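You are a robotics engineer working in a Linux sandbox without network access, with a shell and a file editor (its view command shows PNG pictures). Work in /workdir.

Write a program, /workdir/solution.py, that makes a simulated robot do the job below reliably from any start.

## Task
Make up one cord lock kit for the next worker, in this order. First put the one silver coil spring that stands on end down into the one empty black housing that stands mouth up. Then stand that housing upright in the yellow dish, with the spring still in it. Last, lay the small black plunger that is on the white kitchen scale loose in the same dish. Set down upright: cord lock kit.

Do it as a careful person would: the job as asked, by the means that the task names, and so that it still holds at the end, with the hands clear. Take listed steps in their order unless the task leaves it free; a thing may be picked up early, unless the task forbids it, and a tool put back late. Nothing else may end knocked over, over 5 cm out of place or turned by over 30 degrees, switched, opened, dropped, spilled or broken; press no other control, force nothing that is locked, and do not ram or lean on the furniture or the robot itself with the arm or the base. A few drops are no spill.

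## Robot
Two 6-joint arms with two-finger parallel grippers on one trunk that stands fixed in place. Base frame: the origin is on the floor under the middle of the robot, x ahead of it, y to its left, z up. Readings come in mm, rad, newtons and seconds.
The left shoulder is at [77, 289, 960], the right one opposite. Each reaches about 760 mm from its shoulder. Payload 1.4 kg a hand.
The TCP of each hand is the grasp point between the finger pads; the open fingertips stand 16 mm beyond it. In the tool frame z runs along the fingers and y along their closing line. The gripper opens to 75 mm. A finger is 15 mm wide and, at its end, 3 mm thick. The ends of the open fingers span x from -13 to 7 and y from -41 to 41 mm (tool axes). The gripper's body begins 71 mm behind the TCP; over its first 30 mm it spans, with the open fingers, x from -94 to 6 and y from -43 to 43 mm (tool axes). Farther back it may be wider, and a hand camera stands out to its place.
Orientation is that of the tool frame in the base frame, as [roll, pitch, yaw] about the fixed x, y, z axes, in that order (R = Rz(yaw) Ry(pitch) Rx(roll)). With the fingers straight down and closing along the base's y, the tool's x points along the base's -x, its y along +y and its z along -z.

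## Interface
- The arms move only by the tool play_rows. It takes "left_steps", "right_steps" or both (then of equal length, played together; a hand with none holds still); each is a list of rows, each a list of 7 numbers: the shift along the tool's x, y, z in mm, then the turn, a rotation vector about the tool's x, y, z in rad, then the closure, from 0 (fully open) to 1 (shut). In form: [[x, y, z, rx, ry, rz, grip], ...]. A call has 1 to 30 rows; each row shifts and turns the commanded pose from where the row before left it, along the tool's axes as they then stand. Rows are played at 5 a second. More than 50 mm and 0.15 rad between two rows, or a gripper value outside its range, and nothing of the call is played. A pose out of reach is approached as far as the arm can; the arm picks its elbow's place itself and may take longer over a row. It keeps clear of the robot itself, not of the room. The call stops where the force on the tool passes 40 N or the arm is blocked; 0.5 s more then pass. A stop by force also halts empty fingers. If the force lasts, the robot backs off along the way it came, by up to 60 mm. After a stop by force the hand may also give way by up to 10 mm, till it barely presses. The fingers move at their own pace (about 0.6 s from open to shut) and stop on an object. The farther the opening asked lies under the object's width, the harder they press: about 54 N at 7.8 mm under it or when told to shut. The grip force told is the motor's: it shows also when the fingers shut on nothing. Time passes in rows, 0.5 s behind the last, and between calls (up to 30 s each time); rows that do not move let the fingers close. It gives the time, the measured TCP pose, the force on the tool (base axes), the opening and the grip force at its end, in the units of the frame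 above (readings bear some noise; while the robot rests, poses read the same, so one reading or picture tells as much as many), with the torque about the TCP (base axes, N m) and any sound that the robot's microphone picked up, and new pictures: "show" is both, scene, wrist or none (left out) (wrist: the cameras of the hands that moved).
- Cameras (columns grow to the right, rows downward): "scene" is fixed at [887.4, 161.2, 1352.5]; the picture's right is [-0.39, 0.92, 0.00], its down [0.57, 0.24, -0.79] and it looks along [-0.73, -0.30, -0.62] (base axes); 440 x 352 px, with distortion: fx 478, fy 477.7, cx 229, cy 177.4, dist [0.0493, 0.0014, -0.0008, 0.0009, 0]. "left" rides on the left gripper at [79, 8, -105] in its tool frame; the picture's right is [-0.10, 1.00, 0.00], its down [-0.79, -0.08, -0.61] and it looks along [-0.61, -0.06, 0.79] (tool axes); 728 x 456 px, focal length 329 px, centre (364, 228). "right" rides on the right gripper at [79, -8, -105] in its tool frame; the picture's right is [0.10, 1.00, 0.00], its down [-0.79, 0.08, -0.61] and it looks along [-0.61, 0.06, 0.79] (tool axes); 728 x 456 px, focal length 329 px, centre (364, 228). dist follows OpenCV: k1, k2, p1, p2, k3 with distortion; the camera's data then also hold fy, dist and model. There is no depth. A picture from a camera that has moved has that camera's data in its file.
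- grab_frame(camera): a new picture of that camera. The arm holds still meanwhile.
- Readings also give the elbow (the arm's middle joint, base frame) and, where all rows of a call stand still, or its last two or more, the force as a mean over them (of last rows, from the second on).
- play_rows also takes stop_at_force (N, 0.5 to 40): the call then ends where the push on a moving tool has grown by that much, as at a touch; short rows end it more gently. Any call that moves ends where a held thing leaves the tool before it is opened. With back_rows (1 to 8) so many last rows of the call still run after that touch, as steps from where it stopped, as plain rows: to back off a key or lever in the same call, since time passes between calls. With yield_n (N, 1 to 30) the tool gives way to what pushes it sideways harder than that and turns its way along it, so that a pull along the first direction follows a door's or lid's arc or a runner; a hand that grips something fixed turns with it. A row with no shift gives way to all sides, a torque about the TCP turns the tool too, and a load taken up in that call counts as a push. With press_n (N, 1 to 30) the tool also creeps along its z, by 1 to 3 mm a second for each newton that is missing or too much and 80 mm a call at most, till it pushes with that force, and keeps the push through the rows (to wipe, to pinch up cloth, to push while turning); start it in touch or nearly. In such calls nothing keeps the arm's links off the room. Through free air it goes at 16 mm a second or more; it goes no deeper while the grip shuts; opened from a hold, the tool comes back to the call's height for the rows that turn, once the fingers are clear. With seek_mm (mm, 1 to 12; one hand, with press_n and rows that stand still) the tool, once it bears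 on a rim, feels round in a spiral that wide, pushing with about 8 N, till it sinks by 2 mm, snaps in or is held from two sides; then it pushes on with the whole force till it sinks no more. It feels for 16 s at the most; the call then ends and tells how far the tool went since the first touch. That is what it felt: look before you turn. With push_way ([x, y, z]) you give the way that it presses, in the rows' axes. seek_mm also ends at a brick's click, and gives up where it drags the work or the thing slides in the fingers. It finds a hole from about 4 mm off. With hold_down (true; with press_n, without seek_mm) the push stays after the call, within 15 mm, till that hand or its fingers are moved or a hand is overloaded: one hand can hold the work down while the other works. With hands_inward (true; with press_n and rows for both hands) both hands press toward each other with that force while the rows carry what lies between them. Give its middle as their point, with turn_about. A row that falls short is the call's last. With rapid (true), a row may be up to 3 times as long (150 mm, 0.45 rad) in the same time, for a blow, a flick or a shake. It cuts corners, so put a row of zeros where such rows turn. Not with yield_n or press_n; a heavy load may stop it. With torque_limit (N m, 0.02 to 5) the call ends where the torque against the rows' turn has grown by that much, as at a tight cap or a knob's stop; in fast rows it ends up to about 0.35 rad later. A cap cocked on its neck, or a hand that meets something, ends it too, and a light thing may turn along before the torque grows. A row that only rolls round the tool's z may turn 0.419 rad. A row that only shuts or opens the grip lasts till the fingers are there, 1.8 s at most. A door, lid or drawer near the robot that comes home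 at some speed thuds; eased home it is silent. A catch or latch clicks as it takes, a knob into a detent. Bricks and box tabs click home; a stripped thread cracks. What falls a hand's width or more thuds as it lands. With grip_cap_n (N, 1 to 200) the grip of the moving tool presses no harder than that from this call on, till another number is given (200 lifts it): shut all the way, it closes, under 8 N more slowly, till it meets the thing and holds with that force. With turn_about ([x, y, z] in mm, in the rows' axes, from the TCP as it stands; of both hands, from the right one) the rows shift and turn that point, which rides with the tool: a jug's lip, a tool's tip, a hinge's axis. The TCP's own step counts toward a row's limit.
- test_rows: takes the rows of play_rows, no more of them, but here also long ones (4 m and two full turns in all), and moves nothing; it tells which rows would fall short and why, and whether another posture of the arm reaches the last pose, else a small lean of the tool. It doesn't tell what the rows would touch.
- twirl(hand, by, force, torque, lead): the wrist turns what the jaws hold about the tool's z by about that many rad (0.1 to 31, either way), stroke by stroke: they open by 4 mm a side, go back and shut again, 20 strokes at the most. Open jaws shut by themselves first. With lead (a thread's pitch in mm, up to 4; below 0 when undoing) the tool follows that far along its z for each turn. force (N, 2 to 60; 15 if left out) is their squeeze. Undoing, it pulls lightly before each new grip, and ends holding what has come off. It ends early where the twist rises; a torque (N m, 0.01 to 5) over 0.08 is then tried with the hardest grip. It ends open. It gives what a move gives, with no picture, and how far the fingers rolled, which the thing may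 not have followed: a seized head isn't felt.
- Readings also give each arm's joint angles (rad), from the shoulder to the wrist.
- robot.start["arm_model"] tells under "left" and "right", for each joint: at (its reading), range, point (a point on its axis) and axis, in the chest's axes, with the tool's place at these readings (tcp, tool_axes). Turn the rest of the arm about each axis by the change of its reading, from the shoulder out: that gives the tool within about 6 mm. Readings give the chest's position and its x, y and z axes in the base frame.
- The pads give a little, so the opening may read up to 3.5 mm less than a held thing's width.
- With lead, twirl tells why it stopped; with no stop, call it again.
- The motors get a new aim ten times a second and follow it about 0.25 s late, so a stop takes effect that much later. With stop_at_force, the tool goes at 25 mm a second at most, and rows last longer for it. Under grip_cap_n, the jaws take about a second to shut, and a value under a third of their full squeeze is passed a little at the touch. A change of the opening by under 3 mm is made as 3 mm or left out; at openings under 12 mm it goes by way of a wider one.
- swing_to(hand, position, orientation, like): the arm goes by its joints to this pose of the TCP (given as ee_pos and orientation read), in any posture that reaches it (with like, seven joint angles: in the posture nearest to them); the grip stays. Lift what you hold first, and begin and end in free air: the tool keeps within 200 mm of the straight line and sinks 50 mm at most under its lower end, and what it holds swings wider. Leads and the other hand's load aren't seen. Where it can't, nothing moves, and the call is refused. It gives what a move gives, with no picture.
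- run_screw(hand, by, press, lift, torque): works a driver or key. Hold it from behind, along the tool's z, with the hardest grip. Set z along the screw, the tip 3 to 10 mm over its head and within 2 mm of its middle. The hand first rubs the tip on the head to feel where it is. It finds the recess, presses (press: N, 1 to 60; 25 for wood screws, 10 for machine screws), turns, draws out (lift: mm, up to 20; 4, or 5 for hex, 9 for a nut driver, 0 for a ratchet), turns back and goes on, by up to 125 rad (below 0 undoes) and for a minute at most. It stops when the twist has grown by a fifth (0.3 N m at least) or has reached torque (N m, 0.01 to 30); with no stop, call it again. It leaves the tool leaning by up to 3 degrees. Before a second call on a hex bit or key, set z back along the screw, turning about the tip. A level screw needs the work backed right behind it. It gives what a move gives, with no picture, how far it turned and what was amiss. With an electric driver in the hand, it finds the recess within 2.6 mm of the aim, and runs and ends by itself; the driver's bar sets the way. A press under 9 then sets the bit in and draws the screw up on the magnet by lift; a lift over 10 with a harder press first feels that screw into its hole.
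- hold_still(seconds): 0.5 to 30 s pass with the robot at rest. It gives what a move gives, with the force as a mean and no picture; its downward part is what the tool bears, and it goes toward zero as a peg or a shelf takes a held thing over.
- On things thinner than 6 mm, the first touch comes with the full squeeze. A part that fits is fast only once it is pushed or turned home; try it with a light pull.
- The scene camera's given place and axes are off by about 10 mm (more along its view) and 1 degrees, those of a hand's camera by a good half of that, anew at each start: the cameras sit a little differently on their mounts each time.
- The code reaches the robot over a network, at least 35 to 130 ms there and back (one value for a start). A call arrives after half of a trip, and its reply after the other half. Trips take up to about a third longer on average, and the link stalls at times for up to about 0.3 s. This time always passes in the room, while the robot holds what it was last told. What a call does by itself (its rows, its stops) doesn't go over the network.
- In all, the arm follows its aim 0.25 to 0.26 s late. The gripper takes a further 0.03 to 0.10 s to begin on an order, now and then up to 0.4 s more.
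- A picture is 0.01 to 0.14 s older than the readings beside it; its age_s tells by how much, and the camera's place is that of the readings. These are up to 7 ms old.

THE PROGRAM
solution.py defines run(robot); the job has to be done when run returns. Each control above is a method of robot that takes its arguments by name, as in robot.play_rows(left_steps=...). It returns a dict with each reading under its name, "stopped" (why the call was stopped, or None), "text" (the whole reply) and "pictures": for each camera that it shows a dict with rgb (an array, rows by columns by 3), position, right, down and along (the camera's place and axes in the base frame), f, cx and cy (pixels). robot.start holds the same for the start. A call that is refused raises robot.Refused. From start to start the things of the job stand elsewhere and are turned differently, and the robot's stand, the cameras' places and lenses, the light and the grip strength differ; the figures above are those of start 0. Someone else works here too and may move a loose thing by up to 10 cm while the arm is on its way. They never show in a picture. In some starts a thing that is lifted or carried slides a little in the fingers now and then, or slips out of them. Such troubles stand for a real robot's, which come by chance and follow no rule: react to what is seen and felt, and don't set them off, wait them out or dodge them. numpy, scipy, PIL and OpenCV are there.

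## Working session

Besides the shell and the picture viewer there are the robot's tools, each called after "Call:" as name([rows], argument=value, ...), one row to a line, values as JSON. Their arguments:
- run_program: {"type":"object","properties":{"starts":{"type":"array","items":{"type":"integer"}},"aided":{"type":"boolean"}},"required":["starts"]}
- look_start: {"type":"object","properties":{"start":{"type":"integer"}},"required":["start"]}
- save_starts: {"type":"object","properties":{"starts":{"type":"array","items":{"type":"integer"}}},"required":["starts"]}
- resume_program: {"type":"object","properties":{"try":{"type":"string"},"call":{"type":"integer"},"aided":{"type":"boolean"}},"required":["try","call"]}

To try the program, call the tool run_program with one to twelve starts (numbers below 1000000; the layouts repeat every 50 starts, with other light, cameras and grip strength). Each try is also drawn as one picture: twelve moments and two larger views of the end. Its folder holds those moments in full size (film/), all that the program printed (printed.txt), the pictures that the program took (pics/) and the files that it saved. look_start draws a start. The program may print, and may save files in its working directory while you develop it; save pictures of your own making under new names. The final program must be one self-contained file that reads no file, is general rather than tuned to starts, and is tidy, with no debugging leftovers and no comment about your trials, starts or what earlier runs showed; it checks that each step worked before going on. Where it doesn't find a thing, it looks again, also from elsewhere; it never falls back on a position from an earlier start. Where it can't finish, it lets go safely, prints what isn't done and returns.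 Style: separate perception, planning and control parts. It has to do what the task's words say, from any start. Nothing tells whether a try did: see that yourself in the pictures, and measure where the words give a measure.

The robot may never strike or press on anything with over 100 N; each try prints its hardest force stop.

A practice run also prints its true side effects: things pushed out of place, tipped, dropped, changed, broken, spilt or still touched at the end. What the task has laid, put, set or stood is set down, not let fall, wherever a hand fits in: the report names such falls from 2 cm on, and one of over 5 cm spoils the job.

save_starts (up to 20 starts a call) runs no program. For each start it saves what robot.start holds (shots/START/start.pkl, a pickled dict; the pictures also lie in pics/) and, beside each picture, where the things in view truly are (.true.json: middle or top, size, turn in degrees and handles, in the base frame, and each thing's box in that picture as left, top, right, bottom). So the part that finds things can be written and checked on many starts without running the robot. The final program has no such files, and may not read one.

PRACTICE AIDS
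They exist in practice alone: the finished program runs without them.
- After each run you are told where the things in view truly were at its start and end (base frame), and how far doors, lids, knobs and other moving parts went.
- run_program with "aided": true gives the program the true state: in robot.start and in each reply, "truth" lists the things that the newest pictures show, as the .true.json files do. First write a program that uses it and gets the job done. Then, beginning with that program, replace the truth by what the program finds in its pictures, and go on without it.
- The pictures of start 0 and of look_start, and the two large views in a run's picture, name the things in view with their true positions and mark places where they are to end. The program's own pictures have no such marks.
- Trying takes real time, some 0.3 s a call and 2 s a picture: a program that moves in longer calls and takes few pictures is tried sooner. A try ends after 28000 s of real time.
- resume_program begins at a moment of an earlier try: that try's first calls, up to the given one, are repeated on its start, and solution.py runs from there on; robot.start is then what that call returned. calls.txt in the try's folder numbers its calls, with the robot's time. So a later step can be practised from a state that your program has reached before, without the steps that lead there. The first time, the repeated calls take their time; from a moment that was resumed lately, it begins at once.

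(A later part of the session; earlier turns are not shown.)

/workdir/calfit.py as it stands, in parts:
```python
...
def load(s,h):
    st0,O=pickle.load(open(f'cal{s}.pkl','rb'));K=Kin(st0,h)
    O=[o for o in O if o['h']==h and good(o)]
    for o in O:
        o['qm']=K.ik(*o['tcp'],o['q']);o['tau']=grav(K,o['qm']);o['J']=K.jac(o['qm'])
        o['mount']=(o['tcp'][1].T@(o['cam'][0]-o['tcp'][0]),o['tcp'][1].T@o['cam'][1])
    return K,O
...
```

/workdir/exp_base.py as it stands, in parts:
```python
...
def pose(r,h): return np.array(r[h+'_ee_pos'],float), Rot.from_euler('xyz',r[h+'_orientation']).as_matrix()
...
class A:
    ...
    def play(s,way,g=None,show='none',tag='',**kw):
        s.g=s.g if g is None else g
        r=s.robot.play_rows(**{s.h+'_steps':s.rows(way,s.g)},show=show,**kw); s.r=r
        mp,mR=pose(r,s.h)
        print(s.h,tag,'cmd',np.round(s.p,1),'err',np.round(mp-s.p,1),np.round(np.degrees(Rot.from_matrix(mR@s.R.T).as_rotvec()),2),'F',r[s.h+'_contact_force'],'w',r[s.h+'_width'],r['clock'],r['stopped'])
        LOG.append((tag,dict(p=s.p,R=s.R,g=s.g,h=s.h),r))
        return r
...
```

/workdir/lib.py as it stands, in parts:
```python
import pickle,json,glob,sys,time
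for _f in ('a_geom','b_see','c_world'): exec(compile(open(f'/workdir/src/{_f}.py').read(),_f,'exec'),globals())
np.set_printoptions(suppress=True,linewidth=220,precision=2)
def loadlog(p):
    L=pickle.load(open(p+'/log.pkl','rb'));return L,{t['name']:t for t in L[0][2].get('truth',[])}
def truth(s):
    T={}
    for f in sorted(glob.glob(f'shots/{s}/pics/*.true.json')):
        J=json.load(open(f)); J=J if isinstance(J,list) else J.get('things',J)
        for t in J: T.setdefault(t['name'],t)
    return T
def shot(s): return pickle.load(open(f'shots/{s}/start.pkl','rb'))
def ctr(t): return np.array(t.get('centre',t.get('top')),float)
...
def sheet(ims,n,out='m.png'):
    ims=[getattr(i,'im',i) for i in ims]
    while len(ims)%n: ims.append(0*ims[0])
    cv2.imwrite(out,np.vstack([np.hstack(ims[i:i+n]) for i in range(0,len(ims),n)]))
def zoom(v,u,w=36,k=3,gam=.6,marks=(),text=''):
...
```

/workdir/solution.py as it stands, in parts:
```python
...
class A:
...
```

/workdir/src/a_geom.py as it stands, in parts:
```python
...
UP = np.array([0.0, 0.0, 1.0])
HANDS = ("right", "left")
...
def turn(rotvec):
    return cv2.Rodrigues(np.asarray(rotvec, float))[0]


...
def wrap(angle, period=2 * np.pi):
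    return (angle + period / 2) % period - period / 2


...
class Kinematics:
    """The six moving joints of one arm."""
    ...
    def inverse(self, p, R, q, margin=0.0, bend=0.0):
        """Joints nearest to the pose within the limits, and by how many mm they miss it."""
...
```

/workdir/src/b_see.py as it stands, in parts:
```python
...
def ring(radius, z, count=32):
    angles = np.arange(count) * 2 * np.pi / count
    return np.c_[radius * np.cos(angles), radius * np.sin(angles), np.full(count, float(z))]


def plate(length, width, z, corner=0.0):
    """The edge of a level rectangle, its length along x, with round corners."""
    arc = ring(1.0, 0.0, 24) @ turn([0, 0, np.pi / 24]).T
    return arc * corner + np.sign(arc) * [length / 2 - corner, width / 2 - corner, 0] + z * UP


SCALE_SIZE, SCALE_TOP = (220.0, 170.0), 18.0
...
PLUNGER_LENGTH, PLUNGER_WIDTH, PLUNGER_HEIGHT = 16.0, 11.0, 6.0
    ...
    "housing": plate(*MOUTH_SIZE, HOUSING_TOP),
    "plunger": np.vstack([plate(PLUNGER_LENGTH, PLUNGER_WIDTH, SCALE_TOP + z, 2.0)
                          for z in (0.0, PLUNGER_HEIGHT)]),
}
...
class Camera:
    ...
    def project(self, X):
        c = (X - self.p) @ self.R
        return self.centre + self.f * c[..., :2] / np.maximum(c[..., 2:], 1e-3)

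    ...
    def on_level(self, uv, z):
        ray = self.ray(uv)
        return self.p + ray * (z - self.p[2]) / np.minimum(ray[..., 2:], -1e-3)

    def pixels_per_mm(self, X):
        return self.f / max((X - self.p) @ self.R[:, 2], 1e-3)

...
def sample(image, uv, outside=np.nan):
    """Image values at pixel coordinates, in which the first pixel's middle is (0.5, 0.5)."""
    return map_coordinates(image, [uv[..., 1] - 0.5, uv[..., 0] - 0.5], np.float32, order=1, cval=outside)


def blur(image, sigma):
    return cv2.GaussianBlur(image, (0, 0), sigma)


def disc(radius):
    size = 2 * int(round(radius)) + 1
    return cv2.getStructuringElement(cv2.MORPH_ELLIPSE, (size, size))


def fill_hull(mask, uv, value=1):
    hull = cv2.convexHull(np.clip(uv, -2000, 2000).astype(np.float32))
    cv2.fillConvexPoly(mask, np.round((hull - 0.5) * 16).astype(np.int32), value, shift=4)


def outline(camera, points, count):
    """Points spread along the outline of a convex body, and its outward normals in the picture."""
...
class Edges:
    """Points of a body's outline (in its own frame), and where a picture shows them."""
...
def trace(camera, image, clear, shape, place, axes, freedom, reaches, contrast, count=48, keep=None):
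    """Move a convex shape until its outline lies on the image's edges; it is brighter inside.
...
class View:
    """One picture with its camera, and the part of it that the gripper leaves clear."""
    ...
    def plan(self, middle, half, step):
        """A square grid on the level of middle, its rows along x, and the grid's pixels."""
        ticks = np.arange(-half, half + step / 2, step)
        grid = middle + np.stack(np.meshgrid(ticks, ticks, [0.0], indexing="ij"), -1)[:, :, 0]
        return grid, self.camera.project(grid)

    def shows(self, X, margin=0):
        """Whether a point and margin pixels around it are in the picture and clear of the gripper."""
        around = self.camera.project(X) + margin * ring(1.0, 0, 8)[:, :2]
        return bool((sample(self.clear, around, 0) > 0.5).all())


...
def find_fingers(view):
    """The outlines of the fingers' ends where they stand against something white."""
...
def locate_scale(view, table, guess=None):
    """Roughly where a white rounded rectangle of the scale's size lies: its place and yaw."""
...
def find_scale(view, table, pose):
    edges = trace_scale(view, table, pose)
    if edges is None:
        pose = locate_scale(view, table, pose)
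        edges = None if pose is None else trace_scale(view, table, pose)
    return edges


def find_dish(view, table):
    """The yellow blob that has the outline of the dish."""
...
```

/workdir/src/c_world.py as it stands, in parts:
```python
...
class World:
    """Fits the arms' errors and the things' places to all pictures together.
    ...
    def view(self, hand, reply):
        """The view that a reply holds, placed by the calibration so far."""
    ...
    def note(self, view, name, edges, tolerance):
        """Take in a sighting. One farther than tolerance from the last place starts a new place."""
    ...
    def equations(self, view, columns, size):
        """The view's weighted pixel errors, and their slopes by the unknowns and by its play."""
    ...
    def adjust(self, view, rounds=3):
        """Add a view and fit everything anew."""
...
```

View /workdir/m.png

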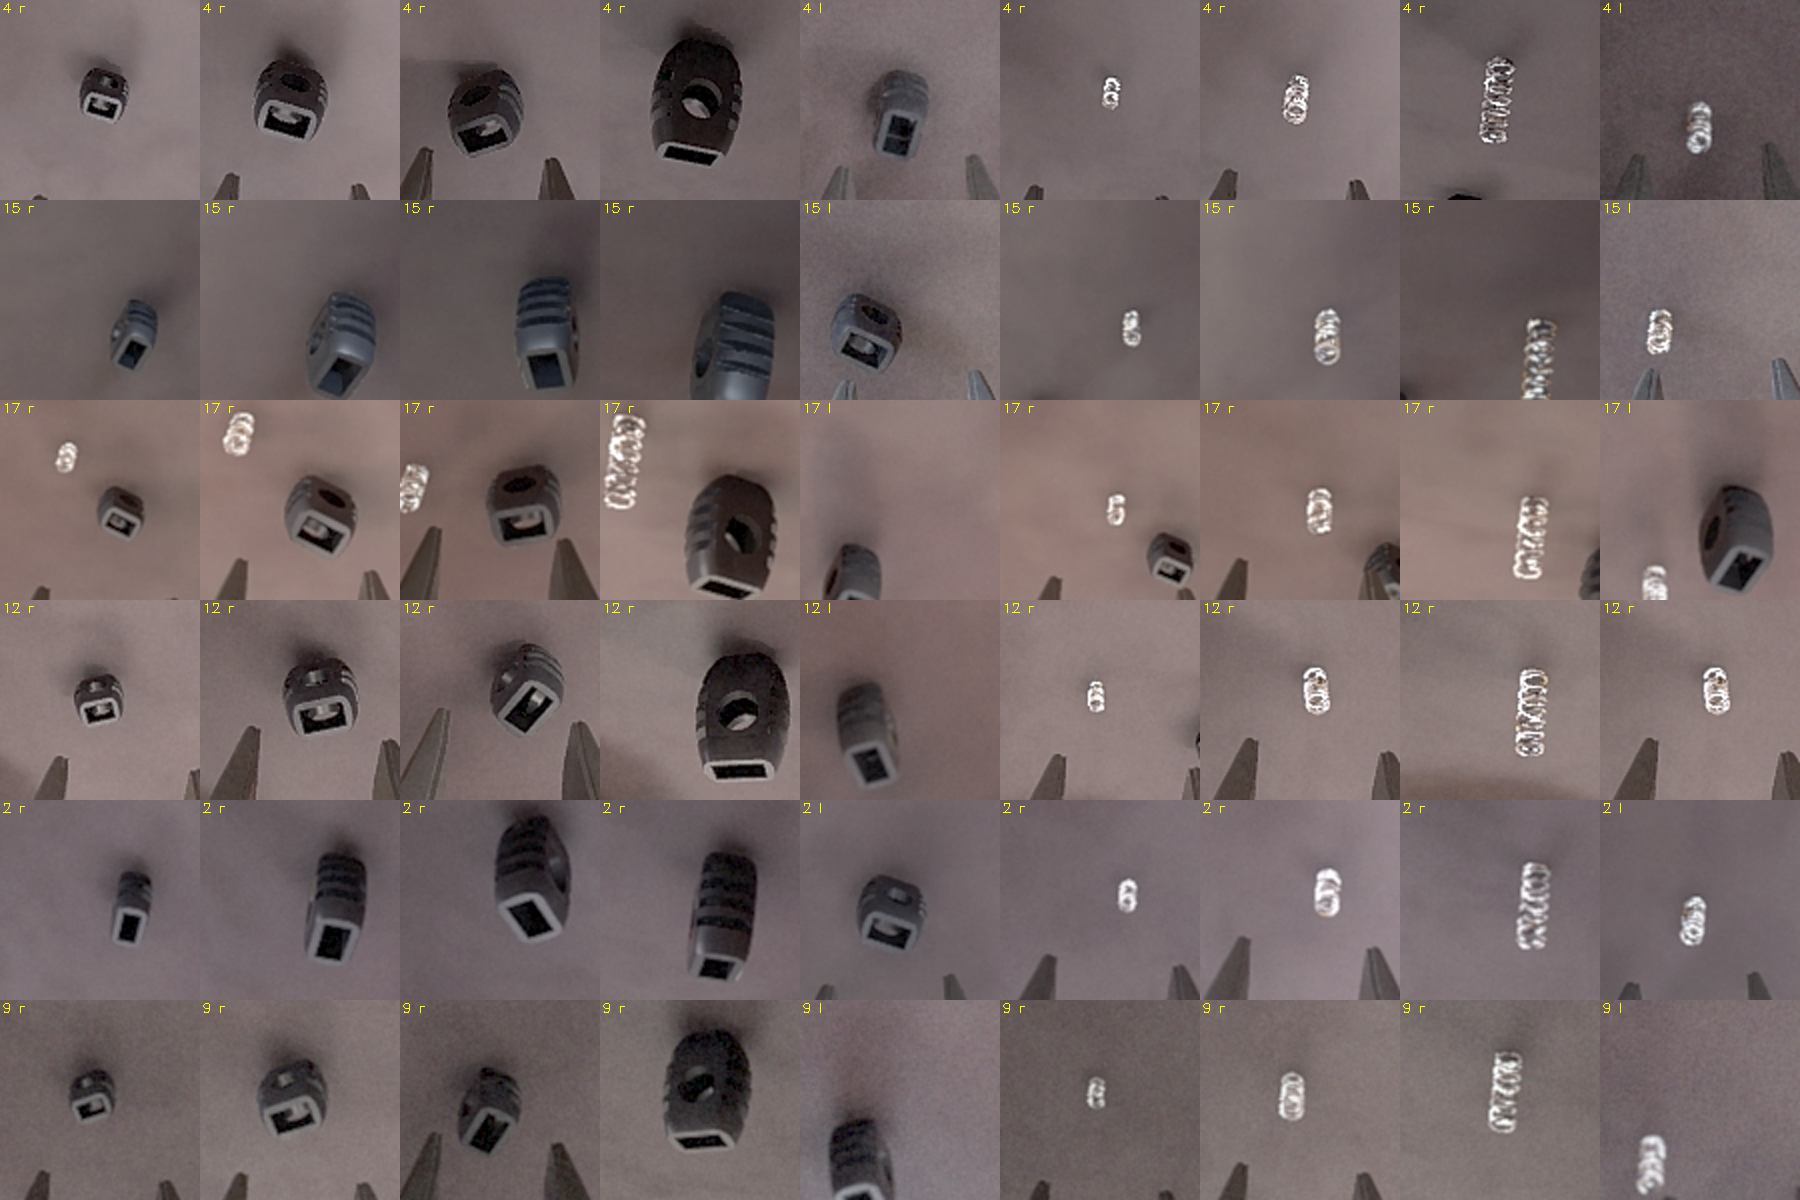

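```bash
cd /workdir && rm m.png; cat > src/b2_things.py <<'E'


def spots(view, table, bright):
    """Places of small bright or dark things that stand alone on the table, likeliest first."""
    step, height = 2.0, SPRING_LENGTH / 2 if bright else HOUSING_TOP * 0.7
    grid, uv = view.plan(np.array([450.0, 0.0, table + height]), 450, step)
    known = (sample(view.clear, uv, 0) > 0.5) & ((grid - view.camera.p) @ view.camera.R[:, 2] > 30)
    sharpness = view.camera.f / np.linalg.norm(grid - view.camera.p, axis=-1) ** 2 * (view.camera.p[2] - table)
    known &= sharpness > 0.25
    values = np.log(sample(blur(view.rgb.min(2) if bright else view.rgb.max(2), 0.6), uv, 0) + 8)
    ground = cv2.medianBlur((45 * values).astype(np.uint8), 31).astype(np.float32) / 45
    excess = (values - ground) * known
    strength = blur(excess if bright else -excess, (2.0 if bright else 3.5) / step)
    peaks = (strength == cv2.dilate(strength, disc(15 / step))) & (strength > 0.12) & known
    found = []
    for k in zip(*np.nonzero(peaks)):
        place = grid[k] - height * UP
        score = strength[k] * loneliness(view, place, SPRING_LENGTH if bright else HOUSING_TOP, 9 if bright else 20)
        if score > 0.05:
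            found.append((score, place))
    return sorted(found, key=lambda spot: -spot[0])


def loneliness(view, place, height, radius):
    """From 0 to 1, how evenly bare the table is all round an upright thing."""
    body = place + np.vstack([ring(radius, 0, 16), ring(radius, height, 16)])
    points, normals = outline(view.camera, body, 32)
    gaps = np.array([2.0, 5.0, 8.0])[:, None, None] * max(view.camera.pixels_per_mm(place), 0.7)
    around = view.camera.project(points) + gaps * normals
    known = (sample(view.clear, around, 0) > 0.5)
    if known.mean() < 0.6:
        return 0.0
    colours = np.log(np.stack([sample(view.rgb[..., c], around, 0)[known] for c in range(3)], -1) + 8)
    spread = np.percentile(np.abs(colours - np.median(colours, 0)).max(1), 75)
    return float(np.clip((0.35 - spread) / 0.2, 0, 1) * (np.median(colours) < np.log(175)))


def window(view, middle, half, zoom=4):
    """The pixel coordinates of a finely sampled square of the picture."""
    ticks = np.arange(-half, half, 1 / zoom)
    return middle + np.stack(np.meshgrid(ticks, ticks), -1)


def nearest_blob(mask, uv, middle, bridge):
    """The pixels of the blob nearest to middle; gaps up to bridge samples wide don't split it."""
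    if not mask.any():
        return None
    _, labels = cv2.connectedComponents(cv2.dilate(mask.astype(np.uint8), disc(bridge / 2)))
    labels = labels * mask
    areas = np.bincount(labels.ravel())
    areas[0] = 0
    distance = np.where(areas[labels] > 0.3 * areas.max(), np.linalg.norm(uv - middle, axis=-1), np.inf)
    return uv[labels == labels.flat[distance.argmin()]]


def enclose(camera, pixels, shape, place, axes, freedom, clear=None):
    """Move a convex shape until it just encloses the pixels; also tells by how many mm it misses them."""
    normals = ring(1.0, 0, 24)[:, :2]
    seen = pixels[(pixels @ normals.T).argmax(0)]
    if clear is not None:
        free = sample(clear, seen + 1.5 * normals, 0) > 0.5
        if free.sum() < 18:
            return None, np.inf
        normals, seen = normals[free], seen[free]
    freedom, moved = np.r_[freedom, 0.7], np.zeros(7)
    swell = 0.0
    for _ in range(8):
        points = shape[(camera.project(place + shape @ axes.T) @ normals.T).argmax(0)]
        world = place + points @ axes.T
        error = ((camera.project(world) - seen) * normals).sum(1) + swell
        slope = camera.slope(world, normals)
        J = np.c_[slope, np.cross(world - place, slope), np.ones(len(slope))] * freedom
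        step = -np.linalg.solve(J.T @ J + np.eye(7), J.T @ error + moved)
        moved += step
        step *= freedom
        place, axes, swell = place + step[:3], turn(step[3:6]) @ axes, swell + step[6]
    miss = np.sqrt(np.mean(error ** 2) + 0.25 * swell ** 2) / camera.pixels_per_mm(place)
    return Edges(points, seen, normals, 1.0, place, axes), miss


def bright_pixels(view, middle, half, pixels_per_mm):
    uv = window(view, middle, half)
    values = sample(view.rgb.min(2), uv, 0)
    ground, top = np.median(values), np.percentile(values, 99.5)
    if top < 1.5 * ground + 15:
        return None
    return nearest_blob(values > ground + 0.4 * (top - ground), uv, middle, 4 * 2.5 * pixels_per_mm)


def find_spring(view, place, within):
    """The outline of a spring that stands near a place."""
    camera, middle = view.camera, place + SPRING_LENGTH / 2 * UP
    size = camera.pixels_per_mm(middle)
    pixels = bright_pixels(view, camera.project(middle), (within + 12) * size, size)
    if pixels is None:
        return None
    place = camera.on_level(pixels.mean(0), middle[2]) - SPRING_LENGTH / 2 * UP
    edges, miss = enclose(camera, pixels, SHAPES["spring"], place, np.eye(3), SLIDE, view.clear)
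    view.dbg = miss
    return edges if miss < 0.35 + 0.5 / size else None


def find_housing(view, place, within, yaw=None):
    """The edge of the black mouth in the lighter rim of a housing that stands near a place."""
    step = 0.4
    grid, uv = view.plan(place + HOUSING_TOP * UP, within + 10, step)
    values = np.log(sample(blur(view.grey, 0.5), uv, 60) + 10)
    allowed = (np.linalg.norm((grid - place)[..., :2], axis=-1) <= within) & (sample(view.clear, uv, 0) > 0.5)
    cells = np.stack(np.meshgrid(*[np.arange(-10, 10.1, step)] * 2, indexing="ij"), -1)
    best = (0.12, None, None)
    for angle in np.arange(0, np.pi, np.pi / 18) if yaw is None else yaw + np.array([-0.15, 0, 0.15]):
        local = cells @ turn(angle * UP)[:2, :2]
        beyond = np.abs(local) - np.array(MOUTH_SIZE) / 2
        out, sides = beyond.max(-1), []
        for axis in (0, 1):
            for sign in (-1, 1):
                side = (beyond.argmax(-1) == axis) & (sign * local[..., axis] > 0)
                rim, inside = side & (out > 0.1) & (out < 1.6), side & (out < -0.1) & (out > -1.6)
                sides.append(cv2.filter2D(values, -1, (rim / rim.sum() - inside / inside.sum()).astype(np.float32)))
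        sides = np.sort(sides, 0)
        score = (sides[0] + sides[1] + 0.3 * sides[2]) / 2.3 * allowed
        k = np.unravel_index(score.argmax(), score.shape)
        if score[k] > best[0]:
            best = (score[k], grid[k] - HOUSING_TOP * UP, angle)
    view.dbg = best[0]
    return None if best[1] is None else trace_mouth(view, best[1], best[2], view.clear)


def trace_mouth(view, place, yaw, clear):
    reach = max(1.0, 0.7 * view.camera.pixels_per_mm(place))
    edges = trace(view.camera, 1000 - view.grey, clear, SHAPES["housing"], place, turn(yaw * UP),
                  SLIDE_AND_TURN, (reach, reach, 1.0), 3, 44, along_mouth_side)
    return edges if edges is not None and edges.share > 0.7 else None


def along_mouth_side(points):
    return (np.abs(points[:, :2]) < np.array(MOUTH_SIZE) / 2 - 1).any(1)


def find_plunger(view, table, scale):
    """The dark blob on the scale that has the plunger's outline; scale is that one's place and yaw."""
    camera, white = view.camera, view.rgb.min(2)
    top = np.zeros(white.shape, np.uint8)
    pan = plate(SCALE_SIZE[0] - 8, SCALE_SIZE[1] - 8, table + SCALE_TOP, 20) @ turn(scale[2] * UP).T
    fill_hull(top, camera.project(pan + [scale[0], scale[1], 0]))
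    if not top.any():
        return None
    level = np.percentile(white[top > 0], 70)
    dark = cv2.morphologyEx(((white < 0.5 * level) & (view.clear > 0.5)).astype(np.uint8), cv2.MORPH_CLOSE, disc(1))
    count, labels, stats, middles = cv2.connectedComponentsWithStats(dark)
    best = (1.2, None)
    for k in range(1, count):
        place = camera.on_level(middles[k], table + SCALE_TOP + PLUNGER_HEIGHT / 2)
        size = camera.pixels_per_mm(place)
        if not (60 < stats[k, cv2.CC_STAT_AREA] / size ** 2 < 400 and top[labels == k].mean() > 0.7):
            continue
        uv = window(view, middles[k] + 0.5, 16 * size)
        pixels = nearest_blob((sample(white, uv, 255) < 0.6 * level) & (sample(view.clear, uv, 0) > 0.5),
                              uv, middles[k] + 0.5, 4 * size)
        for yaw in np.arange(8) * np.pi / 4:
            edges, miss = enclose(camera, pixels, SHAPES["plunger"], np.r_[place[:2], table], turn(yaw * UP),
                                  (20, 20, 1e-6, 1e-6, 1e-6, 1.0), view.clear)
            if miss < best[0]:
                best = (miss, edges)
    view.dbg = best[0]
    return best[1]
E
sed -i "s/'b_see',/'b_see','b2_things',/" lib.py
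cat > t5.py <<'E'
exec(open('lib.py').read())
for s in range(35):
    S=shot(s);T=truth(s);W=World(S);out='%2d'%s
    for b,name in((1,'coil spring'),(0,'cord lock housing with spring')):
        out+=' ||'
        for v in [View(S['pictures']['scene'])]+[W.view(h,S) for h in HANDS]:
            F=spots(v,750,b);c=ctr(T[name])
            hit=[i for i,(sc,p) in enumerate(F) if np.linalg.norm(p[:2]-c[:2])<50]
            other=[sc for i,(sc,p) in enumerate(F) if i not in hit[:1] and 200<p[0]<680 and abs(p[1])<380]
            out+=' %s/%s(%d)'%('%.2f'%F[hit[0]][0] if hit else '  - ' if v.shows(c,3) else ' hid','%.2f'%other[0] if other else '  - ',len(other))
    print(out)
E
time python t5.py
```

```text
 0 || 1.13/0.54(17) 1.11/0.14(2) 1.03/0.15(4) ||   - /  - (0) 0.95/  - (0) 1.15/0.44(2)
 1 || 0.77/0.28(10) 0.72/0.15(2) 0.71/0.14(4) || 0.61/0.60(1) 1.10/0.07(1) 1.32/  - (0)
 2 ||   - /0.17(5) 0.76/  - (0) 0.80/0.16(2) || 0.93/0.68(2)  hid/0.39(4)  hid/  - (0)
 3 || 0.71/0.25(18) 0.95/0.27(3)  hid/0.13(2) || 0.62/0.54(14)  hid/0.13(2)  hid/0.17(5)
 4 || 0.65/0.71(9) 0.85/0.28(2) 0.14/0.14(3) || 1.03/0.24(2) 1.29/0.37(3) 1.10/0.76(1)
 5 || 0.51/0.14(3)  hid/  - (0) 0.81/0.13(2) || 0.67/0.16(1)  hid/1.05(2) 0.90/  - (0)
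 6 || 0.69/0.24(14)  hid/0.13(1)  hid/0.14(7) || 0.88/0.16(2) 0.92/  - (0) 1.19/0.21(5)
 7 || 0.54/1.08(11) 0.84/0.13(2)  hid/0.13(2) || 0.63/0.25(4) 0.96/1.08(2) 0.96/0.14(3)
 8 || 0.67/0.18(5) 0.85/0.39(2) 0.83/0.15(2) || 0.91/0.13(1) 1.11/  - (0)  hid/  - (0)
 9 || 0.81/0.17(14) 0.79/0.13(1) 0.98/0.13(1) || 0.93/0.18(6) 1.25/0.07(2)  hid/  - (0)
10 || 0.72/0.22(15) 0.96/  - (0)  hid/0.13(1) || 0.32/  - (0)   - /  - (0) 0.94/  - (0)
11 || 0.61/0.49(15) 0.71/0.14(2) 0.65/0.12(2) ||   - /  - (0) 0.87/  - (0)  hid/0.14(2)
12 || 0.63/0.13(4) 0.74/0.13(4) 0.79/  - (0) || 1.19/0.42(1) 1.32/0.14(2) 1.11/0.16(4)
13 || 0.52/0.37(17) 0.60/0.13(1) 0.89/0.26(2) || 0.73/  - (0) 0.81/  - (0) 1.19/0.15(5)
14 || 0.57/0.25(12) 0.85/  - (0)  hid/0.12(2) || 0.51/0.17(2)  hid/  - (0)  hid/0.15(3)
15 || 0.74/0.34(7) 0.78/0.16(5) 0.59/0.28(1) || 0.93/  - (0) 0.72/0.67(1) 0.99/0.13(1)
16 || 0.63/0.31(11) 0.96/0.14(4)  hid/0.14(1) || 0.71/0.48(7)  hid/  - (0)   - /  - (0)
17 ||   - /0.16(1)  hid/  - (0)   - /0.80(2) ||   - /0.14(2)  hid/0.23(1) 1.18/  - (0)
18 || 0.69/0.36(19) 0.78/0.12(1) 0.81/0.34(6) || 0.72/  - (0) 1.04/0.22(3) 1.07/  - (0)
19 || 0.55/0.23(13) 0.81/  - (0) 0.55/0.16(7) ||   - /  - (0) 0.65/  - (0) 0.92/0.12(3)
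20 || 0.54/0.47(20) 0.74/0.15(5) 0.54/0.13(2) || 0.55/0.43(1) 0.85/  - (0) 1.28/  - (0)
21 || 0.64/0.56(14) 0.71/  - (0) 0.59/0.17(2) || 1.03/0.13(1) 1.26/1.48(1) 1.39/  - (0)
22 || 0.85/0.19(11)   - /0.95(2)  hid/0.14(2) || 0.90/0.19(8) 1.18/  - (0)  hid/  - (0)
23 || 0.56/0.50(16) 0.96/0.15(4) 0.81/0.16(4) || 0.71/  - (0) 1.09/0.20(3) 1.00/0.17(4)
24 || 0.77/0.34(10) 0.77/0.13(2) 0.76/0.14(1) || 0.53/0.18(2) 1.10/0.14(1) 1.40/0.17(6)
25 || 0.33/0.32(25) 0.74/  - (0) 0.87/0.20(5) || 0.55/0.19(3) 1.02/0.67(1) 1.59/0.17(5)
26 || 0.82/0.26(10) 0.80/0.14(3) 0.60/0.15(7) || 0.43/  - (0) 0.89/  - (0) 1.49/0.19(4)
27 || 0.74/0.23(14) 0.80/0.12(1) 0.55/0.14(2) || 0.76/0.21(5)  hid/  - (0)  hid/  - (0)
28 || 0.70/0.17(8) 0.65/0.13(2)  hid/0.17(2) || 0.28/  - (0) 0.21/  - (0)   - /  - (0)
29 ||   - /0.18(7) 0.99/0.39(3) 0.79/0.13(2) || 0.91/  - (0) 1.01/0.52(3)  hid/  - (0)
30 || 0.89/0.51(15) 0.80/0.17(2) 0.76/0.14(2) || 0.70/  - (0) 0.33/0.63(1) 1.14/  - (0)
31 || 0.86/0.27(17) 0.86/0.30(3) 0.71/0.14(6) || 0.60/0.24(7) 1.18/  - (0) 1.52/  - (0)
32 || 0.81/0.39(24) 0.56/  - (0)  hid/0.13(2) || 0.55/0.38(5) 0.67/  - (0) 1.03/  - (0)
33 || 0.86/0.19(8) 0.82/  - (0)  hid/0.33(1) || 0.61/  - (0)   - /  - (0) 1.05/0.16(4)
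34 || 0.68/0.24(10) 0.81/0.13(1) 0.62/0.14(5) || 0.68/  - (0) 0.78/  - (0) 1.44/0.14(2)
real	0m15.020s
user	0m14.427s
sys	0m0.743s
```

```bash
cd /workdir && python - <<'E'
s=open('src/b_see.py').read()
s=s.replace('''    "plunger": np.vstack([plate(PLUNGER_LENGTH, PLUNGER_WIDTH, SCALE_TOP + z, 2.0)
                          for z in (0.0, PLUNGER_HEIGHT)]),''','''    "plunger": np.vstack([plate(PLUNGER_LENGTH, PLUNGER_WIDTH, SCALE_TOP + z, 1.0) for z in (0.2, PLUNGER_HEIGHT - 0.2)]
                         + [[[PLUNGER_LENGTH / 2 + 3, y, SCALE_TOP + z] for y in (-1.5, 1.5) for z in (1.5, 4.5)]]),''')
open('src/b_see.py','w').write(s)
s=open('src/b2_things.py').read()
s=s.replace(".max(1), 75)",".max(1), 62)").replace("(0.35 - spread) / 0.2","(0.3 - spread) / 0.17")
open('src/b2_things.py','w').write(s)
E
cat > t6.py <<'E'
exec(open('lib.py').read())
N={'housing':'cord lock housing with spring','spring':'coil spring','plunger':'cord lock plunger','dish':'yellow dish'}
ims=[]
for s in (4,15,17,12,2,9):
    L,T=loadlog(f'runs/005_start{s}');W=World(L[0][2]);out='';t0=time.time()
    rough=locate_scale(View(L[0][2]['pictures']['scene']),750);n=0
    for tag,st,r in L[1:]:
        if not r.get('pictures'): continue
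        v=W.view(st['h'],r);v.dbg=0
        if tag=='scale': v.finger_edges=find_fingers(v)
        e=find_scale(v,W.table,W.things['scale'].pose if W.things else rough) if tag in('scale','plunger') else None
        if e: W.note(v,'scale',e,100)
        if tag!='scale':
            th=W.things.get(tag);p=W.place(th) if th else np.r_[ctr(T[N[tag]])[:2],W.table];wi=8 if th else 35
            if tag=='plunger': e=find_plunger(v,W.table,W.things['scale'].pose)
            if tag=='housing': e=find_housing(v,p,wi)
            if tag=='spring': e=find_spring(v,p,wi)
            if tag=='dish': e=find_dish(v,W.table)
            out+=' %s%s:%s/%.2f'%(st['h'][0],tag[0],'-' if e is None else '%.1f'%np.linalg.norm(e.place[:2]-p[:2]),v.dbg)
            if tag in('plunger','housing','spring') and (e is None or n%7==0):
                ims.append(zoom(v,v.camera.project((p if e is None else e.place)+[0,0,20 if tag!='spring' else 8]),32,3,.6,[] if e is None else [(e.seen,(0,0,255)),(v.camera.project(e.place+e.points@e.axes.T),(0,255,0))],f'{s} {tag} {v.dbg:.2f}'))
            n+=1
            if e: W.note(v,tag,e,20)
        W.adjust(v,3)
    print(s,out,round(time.time()-t0,1))
    print('  table',round(W.table,1),{k:(W.things[k].pose[:2]-ctr(T[N[k]])[:2]).round(1) for k in N if k in W.things},'yaw',[round(np.degrees(wrap(W.things[k].pose[2]-np.radians(T[N[k]]['yaw']),np.pi))) for k in('housing','plunger')],'play',np.array([np.abs(v.play/W.PLAY_SPREAD).max() for v in W.views]).round(0))
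sheet(ims[:50],10)
E
python t6.py
```

```text
4  rp:15.7/0.41 rp:145.2/0.83 rp:-/1.20 rp:142.4/0.65 rp:-/1.20 rh:13.0/0.84 rh:1.7/0.61 rh:0.1/0.90 rh:1.3/0.66 rh:4.9/0.79 rs:10.2/0.19 rs:1.5/0.39 rs:0.4/0.22 rs:0.5/0.24 rs:0.7/0.21 rd:17.5/0.00 rd:1.1/0.00 lp:1.8/0.34 lp:0.9/0.33 lp:142.4/0.96 lp:0.6/1.06 lp:-/1.20 lh:4.1/0.65 lh:3.4/0.78 lh:1.4/0.85 lh:1.9/0.76 lh:5.8/0.82 ls:2.6/0.21 ls:3.4/0.25 ls:1.7/0.23 ls:2.3/0.24 ls:6.9/0.18 ld:11.7/0.00 ld:5.0/0.00 5.3
  table 750.5 {'housing': array([-0.5, -3.8]), 'spring': array([ 0.1, -5.2]), 'plunger': array([115.2,  83.5]), 'dish': array([-5.2,  0.3])} yaw [0, 42] play [1. 2. 0. 1. 1. 1. 1. 1. 2. 1. 2. 1. 1. 0. 0. 2. 1. 1. 0. 1. 1. 3. 2. 1. 1. 1. 1. 1. 1. 1. 1. 1. 2. 1. 1. 1. 1. 1. 1. 1. 0. 1. 1. 1. 2. 1. 1.]
15  rp:10.9/0.33 rp:1.7/0.40 rp:2.4/0.26 rp:2.8/0.23 rp:1.3/0.26 rh:5.7/0.73 rh:2.7/0.50 rh:2.1/0.63 rh:1.6/0.80 rh:1.9/0.45 rs:6.4/0.20 rs:1.1/0.19 rs:2.9/0.14 rs:0.9/0.35 rs:-/0.67 rd:13.0/0.00 rd:1.9/0.00 lp:1.0/0.29 lp:1.5/0.28 lp:1.6/0.59 lp:2.2/0.39 lp:4.1/0.32 lh:3.0/0.68 lh:0.3/0.73 lh:1.8/0.66 lh:1.3/0.65 lh:1.7/0.70 ls:1.5/0.15 ls:1.4/0.26 ls:1.5/0.17 ls:1.6/0.14 ls:2.0/0.19 ld:3.5/0.00 ld:5.2/0.00 4.8
  table 749.3 {'housing': array([-12.2,   4.1]), 'spring': array([-12.5,   2.5]), 'plunger': array([-9.5,  2.9]), 'dish': array([-9.1, -0.8])} yaw [0, 90] play [1. 2. 2. 1. 2. 1. 1. 1. 1. 2. 2. 1. 0. 1. 1. 1. 1. 1. 0. 2. 1. 0. 0. 1. 1. 1. 1. 1. 1. 0. 1. 1. 1. 1. 1. 0. 1. 1. 1. 0. 1. 1. 1. 1. 1. 1.]
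17  rh:12.0/0.56 rh:1.4/0.81 rh:1.4/0.68 rh:1.2/0.62 rh:-/0.12 rs:11.2/0.22 rs:2.5/0.25 rs:0.7/0.33 rs:1.7/0.23 rs:6.3/0.43 lp:19.3/0.45 lp:1.1/0.36 lp:2.2/0.36 lp:145.2/1.15 lp:145.1/0.85 lh:2.1/0.26 lh:3.6/0.67 lh:3.0/0.89 lh:2.3/0.84 lh:-/0.58 ls:7.4/0.71 ls:0.9/0.26 ls:-/inf ls:1.3/0.24 ls:1.8/0.12 ld:22.4/0.00 3.7
  table 751.2 {'housing': array([-14.5,   4.6]), 'spring': array([-13.7,   3.2]), 'plunger': array([-22.4,   9.9]), 'dish': array([-11.7,  10.8])} yaw [2, 75] play [1. 3. 1. 2. 2. 2. 1. 0. 1. 1. 1. 1. 0. 1. 2. 0. 2. 1. 1. 1. 1. 1. 1. 1. 2. 1. 1. 2. 1. 1. 1. 2. 0. 1. 1. 0.]
12  rp:10.0/0.35 rp:3.8/0.67 rp:1.5/0.47 rp:-/1.20 rp:2.9/0.36 rh:13.1/0.70 rh:4.1/0.77 rh:0.6/0.77 rh:0.3/0.81 rh:5.0/0.77 rs:13.5/0.17 rs:3.6/0.13 rs:0.2/0.23 rs:0.8/0.21 rs:3.1/0.26 rd:14.9/0.00 rd:1.2/0.00 lp:0.9/0.42 lp:0.4/0.35 lp:2.1/0.40 lp:-/1.20 lp:5.5/0.62 lh:2.1/0.55 lh:1.5/0.80 lh:3.0/0.74 lh:2.1/0.54 lh:3.0/0.53 ld:7.7/0.00 ld:2.9/0.00 4.6
  table 753.0 {'housing': array([-12.2,   1. ]), 'spring': array([-13.2,   0.4]), 'plunger': array([-9.5,  2.8]), 'dish': array([-12.7,   3.7])} yaw [1, -89] play [1. 2. 3. 2. 2. 2. 2. 2. 2. 1. 1. 6. 2. 1. 0. 0. 1. 2. 1. 0. 1. 1. 1. 1. 0. 2. 2. 1. 1. 2. 1. 1. 1. 2. 2. 3. 0. 0. 1. 1. 1. 1. 1.]
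2  rh:8.4/0.75 rh:0.8/0.72 rh:2.3/0.83 rh:1.4/0.85 rh:1.3/0.69 rs:11.4/0.25 rs:4.4/0.26 rs:1.2/0.23 rs:1.7/0.34 rs:-/0.63 lp:7.2/0.38 lp:0.8/0.33 lp:1.1/0.31 lp:1.9/0.33 lp:1.5/0.20 lh:2.4/0.52 lh:4.2/0.71 lh:0.6/0.68 lh:1.3/0.56 lh:3.3/0.73 ls:2.4/0.34 ls:3.6/0.19 ls:1.2/0.19 ls:1.6/0.19 ls:4.4/0.16 ld:10.2/0.00 ld:0.7/0.00 3.5
  table 750.8 {'housing': array([-2.4, -9.2]), 'spring': array([-3.7, -8.8]), 'plunger': array([ 1.6, -7.6]), 'dish': array([-4. , -8.4])} yaw [-1, 89] play [1. 1. 1. 0. 1. 1. 0. 1. 1. 2. 1. 1. 1. 1. 1. 1. 1. 0. 0. 1. 1. 1. 1. 0. 0. 2. 0. 1. 1. 0. 2. 1. 1. 1. 0. 0.]
9  rh:6.2/0.44 rh:1.0/0.65 rh:1.4/0.64 rh:1.2/0.77 rh:6.4/0.50 rs:5.1/0.34 rs:1.1/0.26 rs:1.9/0.24 rs:1.3/0.39 rs:-/0.58 rd:11.5/0.00 lp:14.0/0.39 lp:1.4/0.41 lp:1.8/0.30 lp:2.2/0.30 lp:-/1.20 lh:4.9/0.56 lh:2.2/0.92 lh:2.8/0.74 lh:1.9/0.67 lh:7.6/0.54 ls:2.9/0.24 ls:0.8/0.38 ls:2.6/0.26 ls:-/inf ls:6.2/0.23 3.5
  table 751.2 {'housing': array([-0.1,  9.8]), 'spring': array([-0.8,  7.5]), 'plunger': array([-4.5, 16.3]), 'dish': array([ 2. , 18.2])} yaw [2, -89] play [1. 1. 1. 1. 1. 1. 0. 0. 1. 1. 1. 0. 1. 0. 1. 4. 2. 1. 0. 6. 1. 1. 1. 1. 1. 2. 0. 0. 1. 1. 1. 1. 1. 1. 1.]
```

View /workdir/m.png

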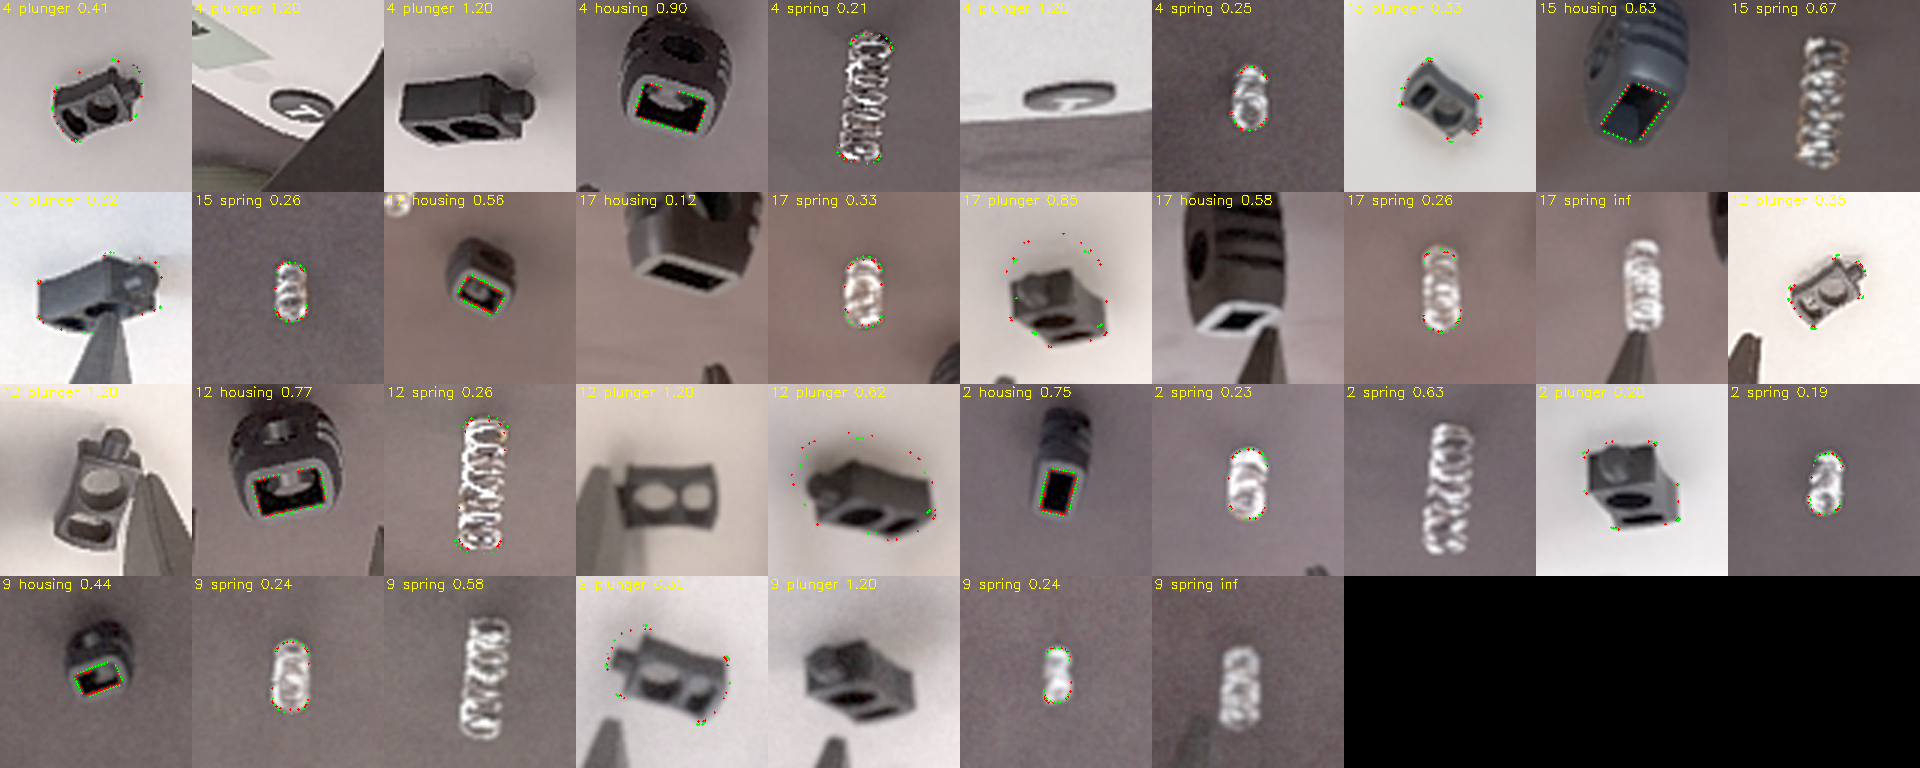

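```bash
cd /workdir && rm m.png; cat > t7.py <<'E'
exec(open('lib.py').read())
N={'housing':'cord lock housing with spring','spring':'coil spring'}
DS=[]
for s in (4,15,17,12,2,9):
    L,T=loadlog(f'runs/005_start{s}');W=World(L[0][2])
    rough=locate_scale(View(L[0][2]['pictures']['scene']),750)
    last={h:W.kinematics[h].at.copy() for h in HANDS};dirn={h:np.zeros(6) for h in HANDS}
    for tag,st,r in L[1:]:
        h=st['h'];q=np.array(r[h+'_joint angles'])[Kinematics.JOINTS];dq=q-last[h];last[h]=q
        dirn[h]=np.clip(dirn[h]+dq/0.005,-1,1)
        if not r.get('pictures'): continue
        v=W.view(h,r);v.dirn=dirn[h].copy();v.lag=W.kinematics[h].inverse(st['p'],st['R'],q,-.1,-.1)[0]-v.joints;v.tag=tag;v.dq=dq
        if tag=='scale': v.finger_edges=find_fingers(v)
        e=find_scale(v,W.table,W.things['scale'].pose if W.things else rough) if tag in('scale','plunger') else None
        if e: W.note(v,'scale',e,100)
        if tag in N:
            th=W.things.get(tag);p=W.place(th) if th else np.r_[ctr(T[N[tag]])[:2],W.table];wi=8 if th else 35
            e=(find_housing if tag=='housing' else find_spring)(v,p,wi)
            if e: W.note(v,tag,e,20)
        W.adjust(v,3);v.rgb=v.grey=v.clear=None
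    things=list(W.things.values());cols={'right':1,'left':20};cols.update({t:39+3*k for k,t in enumerate(things)});size=39+3*len(things)
    DS.append([(v.hand,*W.equations(v,cols,size),v.play.copy(),v.dirn,v.lag,v.joints,v.torque,v.tag) for v in W.views]+[np.r_[W.table-750,W.errors['right'],W.errors['left'],np.zeros(size-39)]])
pickle.dump(DS,open('lin.pkl','wb'))
E
python t7.py; cat > t8.py <<'E'
exec(open('lib.py').read())
from scipy.optimize import minimize
DS=pickle.load(open('lin.pkl','rb'))
AS=World.ARM_SPREAD
def evidence(play,feats,pix=1.,arm=AS,show=False):
    tot=0
    for D in DS:
        now=D[-1];size=len(now);nf=len(feats);n=size+12*nf
        sp=np.r_[5,arm,arm,np.full(size-39,1e3),np.tile(np.concatenate([f[1] for f in feats]) if nf else [],2)]
        H=np.diag(sp**-2.);g=np.zeros(n);c=0;ld=0
        for h,e,J,pl,dirn,lag,q,tq,tag in D[:-1]:
            own=J[:,size:]/pix;A=np.zeros((len(e),n));A[:,:size]=J[:,:size]/pix
            y=(e-J[:,:size]@now-J[:,size:]@pl)/pix
            for k,f in enumerate(feats):
                o=size+(h=='left')*6*nf+6*k;A[:,o:o+6]=own*f[0](dirn,lag,q,tq)
            M=own.T@own+np.diag(play**-2.);Mi=np.linalg.inv(M);Lk=A.T@own;pu=own.T@y
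            H+=A.T@A-Lk@Mi@Lk.T;g+=A.T@y-Lk@Mi@pu;c+=y@y-pu@Mi@pu;ld+=np.linalg.slogdet(M)[1]+2*np.log(play).sum()
        x=-np.linalg.solve(H,g);tot+=c+g@x+ld+np.linalg.slogdet(H)[1]+2*np.log(sp).sum()
        if show: print(x[size:].reshape(2,-1)*1e3)
    return tot
P=World.PLAY_SPREAD
print('base',evidence(P,[]))
F={'dirn':(lambda d,l,q,t:d,np.full(6,.003)),'lag':(lambda d,l,q,t:l,np.full(6,.3)),'gain':(lambda d,l,q,t:q-[0,.8,1.4,.6,1.57,0],np.full(6,.01)),
 'quad':(lambda d,l,q,t:(q-[0,.8,1.4,.6,1.57,0])**2,np.full(6,.01)),'tsign':(lambda d,l,q,t:np.tanh(t/.1),np.full(6,.003))}
for k,f in F.items(): print(k,[round(evidence(P*m,[f])) for m in(.4,.7,1,1.4)])
evidence(P*.7,[F['dirn']],show=True)
E
python t8.py
```

```text
base 7139.108551727686
dirn [7900, 7196, 7116, 7211]
lag [7905, 7183, 7100, 7195]
gain [8499, 7380, 7180, 7220]
quad [8353, 7303, 7137, 7196]
tsign [8706, 7385, 7144, 7172]
[[-1.76 -1.13  0.06 -0.24  0.42  0.94]
 [-1.99 -1.48  0.46 -0.32  1.11 -0.77]]
[[-2.98 -0.18  0.17 -0.07 -1.21 -0.69]
 [-2.68  0.1   0.46  0.51 -1.49 -0.87]]
[[-1.63  0.94  2.36 -1.01  1.24  1.27]
 [-2.11 -1.33 -0.46 -1.22  0.11 -0.92]]
[[-2.04 -0.17  1.09 -1.04 -0.72  1.47]
 [-1.75 -2.33 -0.04 -1.06  1.68 -0.92]]
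[[-2.11 -1.03 -0.46 -0.51 -0.83  1.86]
 [-2.33 -0.64  0.28 -0.43 -0.36  0.04]]
[[-1.07 -0.26  1.09 -0.6  -1.99  2.28]
 [-2.22  0.13 -1.8   1.3  -0.32  0.04]]
```

```bash
cd /workdir && cat >> t8.py <<'E'
fd=(lambda d,l,q,t:d,np.array([.002,.001,.001,.001,.001,.001]))
def f(x): return evidence(P*np.exp(x[:6]),[fd],np.exp(x[6]),AS*np.exp(np.r_[[x[7]]*6,0,x[8:12],0,[0]*3,[x[12]]*3,0]))
r=minimize(f,np.zeros(13),method='L-BFGS-B',options=dict(maxiter=15,eps=1e-3));x=r.x
print(r.fun,'play',P*np.exp(x[:6])*1e3,'pix',np.exp(x[6]),'off',.03*np.exp(x[7]),'sag',AS[7:11]*np.exp(x[8:12])*1e3,'spin',.008*np.exp(x[12]))
for D in DS:
    for h,e,J,pl,dirn,lag,q,tq,tag in D[:-1]:
        if np.abs(pl/P).max()>2.7 or e@e>40: print(h,tag,round(e@e),(pl*1e3).round(1),'q',q,'lag',(lag*1e3).round())
E
python t8.py | tail -n 32
```

```text
base 7139.108551727686
dirn [7900, 7196, 7116, 7211]
lag [7905, 7183, 7100, 7195]
gain [8499, 7380, 7180, 7220]
quad [8353, 7303, 7137, 7196]
tsign [8706, 7385, 7144, 7172]
[[-1.76 -1.13  0.06 -0.24  0.42  0.94]
 [-1.99 -1.48  0.46 -0.32  1.11 -0.77]]
[[-2.98 -0.18  0.17 -0.07 -1.21 -0.69]
 [-2.68  0.1   0.46  0.51 -1.49 -0.87]]
[[-1.63  0.94  2.36 -1.01  1.24  1.27]
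 [-2.11 -1.33 -0.46 -1.22  0.11 -0.92]]
[[-2.04 -0.17  1.09 -1.04 -0.72  1.47]
 [-1.75 -2.33 -0.04 -1.06  1.68 -0.92]]
[[-2.11 -1.03 -0.46 -0.51 -0.83  1.86]
 [-2.33 -0.64  0.28 -0.43 -0.36  0.04]]
[[-1.07 -0.26  1.09 -0.6  -1.99  2.28]
 [-2.22  0.13 -1.8   1.3  -0.32  0.04]]
0.00014602736649749204 play [2.38 0.68 0.82 1.21 1.83 1.64] pix 796997881.6966419 off 0.0203463492165296 sag [ 1.91  4.22 18.48 20.23] spin 0.009073887171866914
right scale 10 [-0.2  4.5  2.3  0.1  0.   0.1] q [1.17 1.05 0.91 0.81 2.17 0.97] lag [ 1. 12. -6.  7.  8.  4.]
left housing 209 [ 1.8 -3.1 -2.8 -1.8 -0.9  0.2] q [0.77 0.93 0.78 1.23 1.58 0.01] lag [  1.   9. -10.   3.  -6.  -5.]
right scale 12 [ 0.5  4.1  3.1  0.7 -2.5  3. ] q [1.04 0.84 1.15 1.12 1.95 1.04] lag [ 6. -0. -4.  5.  5.  8.]
right plunger 9 [ -3.    2.7   1.3  -0.7   0.3 -11.6] q [ 0.83  0.47  2.14 -0.22  1.58  0.01] lag [ -5.  -6.   2.  -9. -12.  -6.]
left scale 12 [ 3.3  6.6  5.7  3.7 -2.   0.7] q [ 0.2   0.96  0.7   1.41  1.51 -0.87] lag [ -4.  10. -16.  15.  -3.  -2.]
left scale 15 [-3.7 -2.3 -8.6 -7.4 -0.7 -0.9] q [0.43 0.73 1.32 0.85 1.82 0.82] lag [  5. -13.  20.  -6.   7.  -4.]
```

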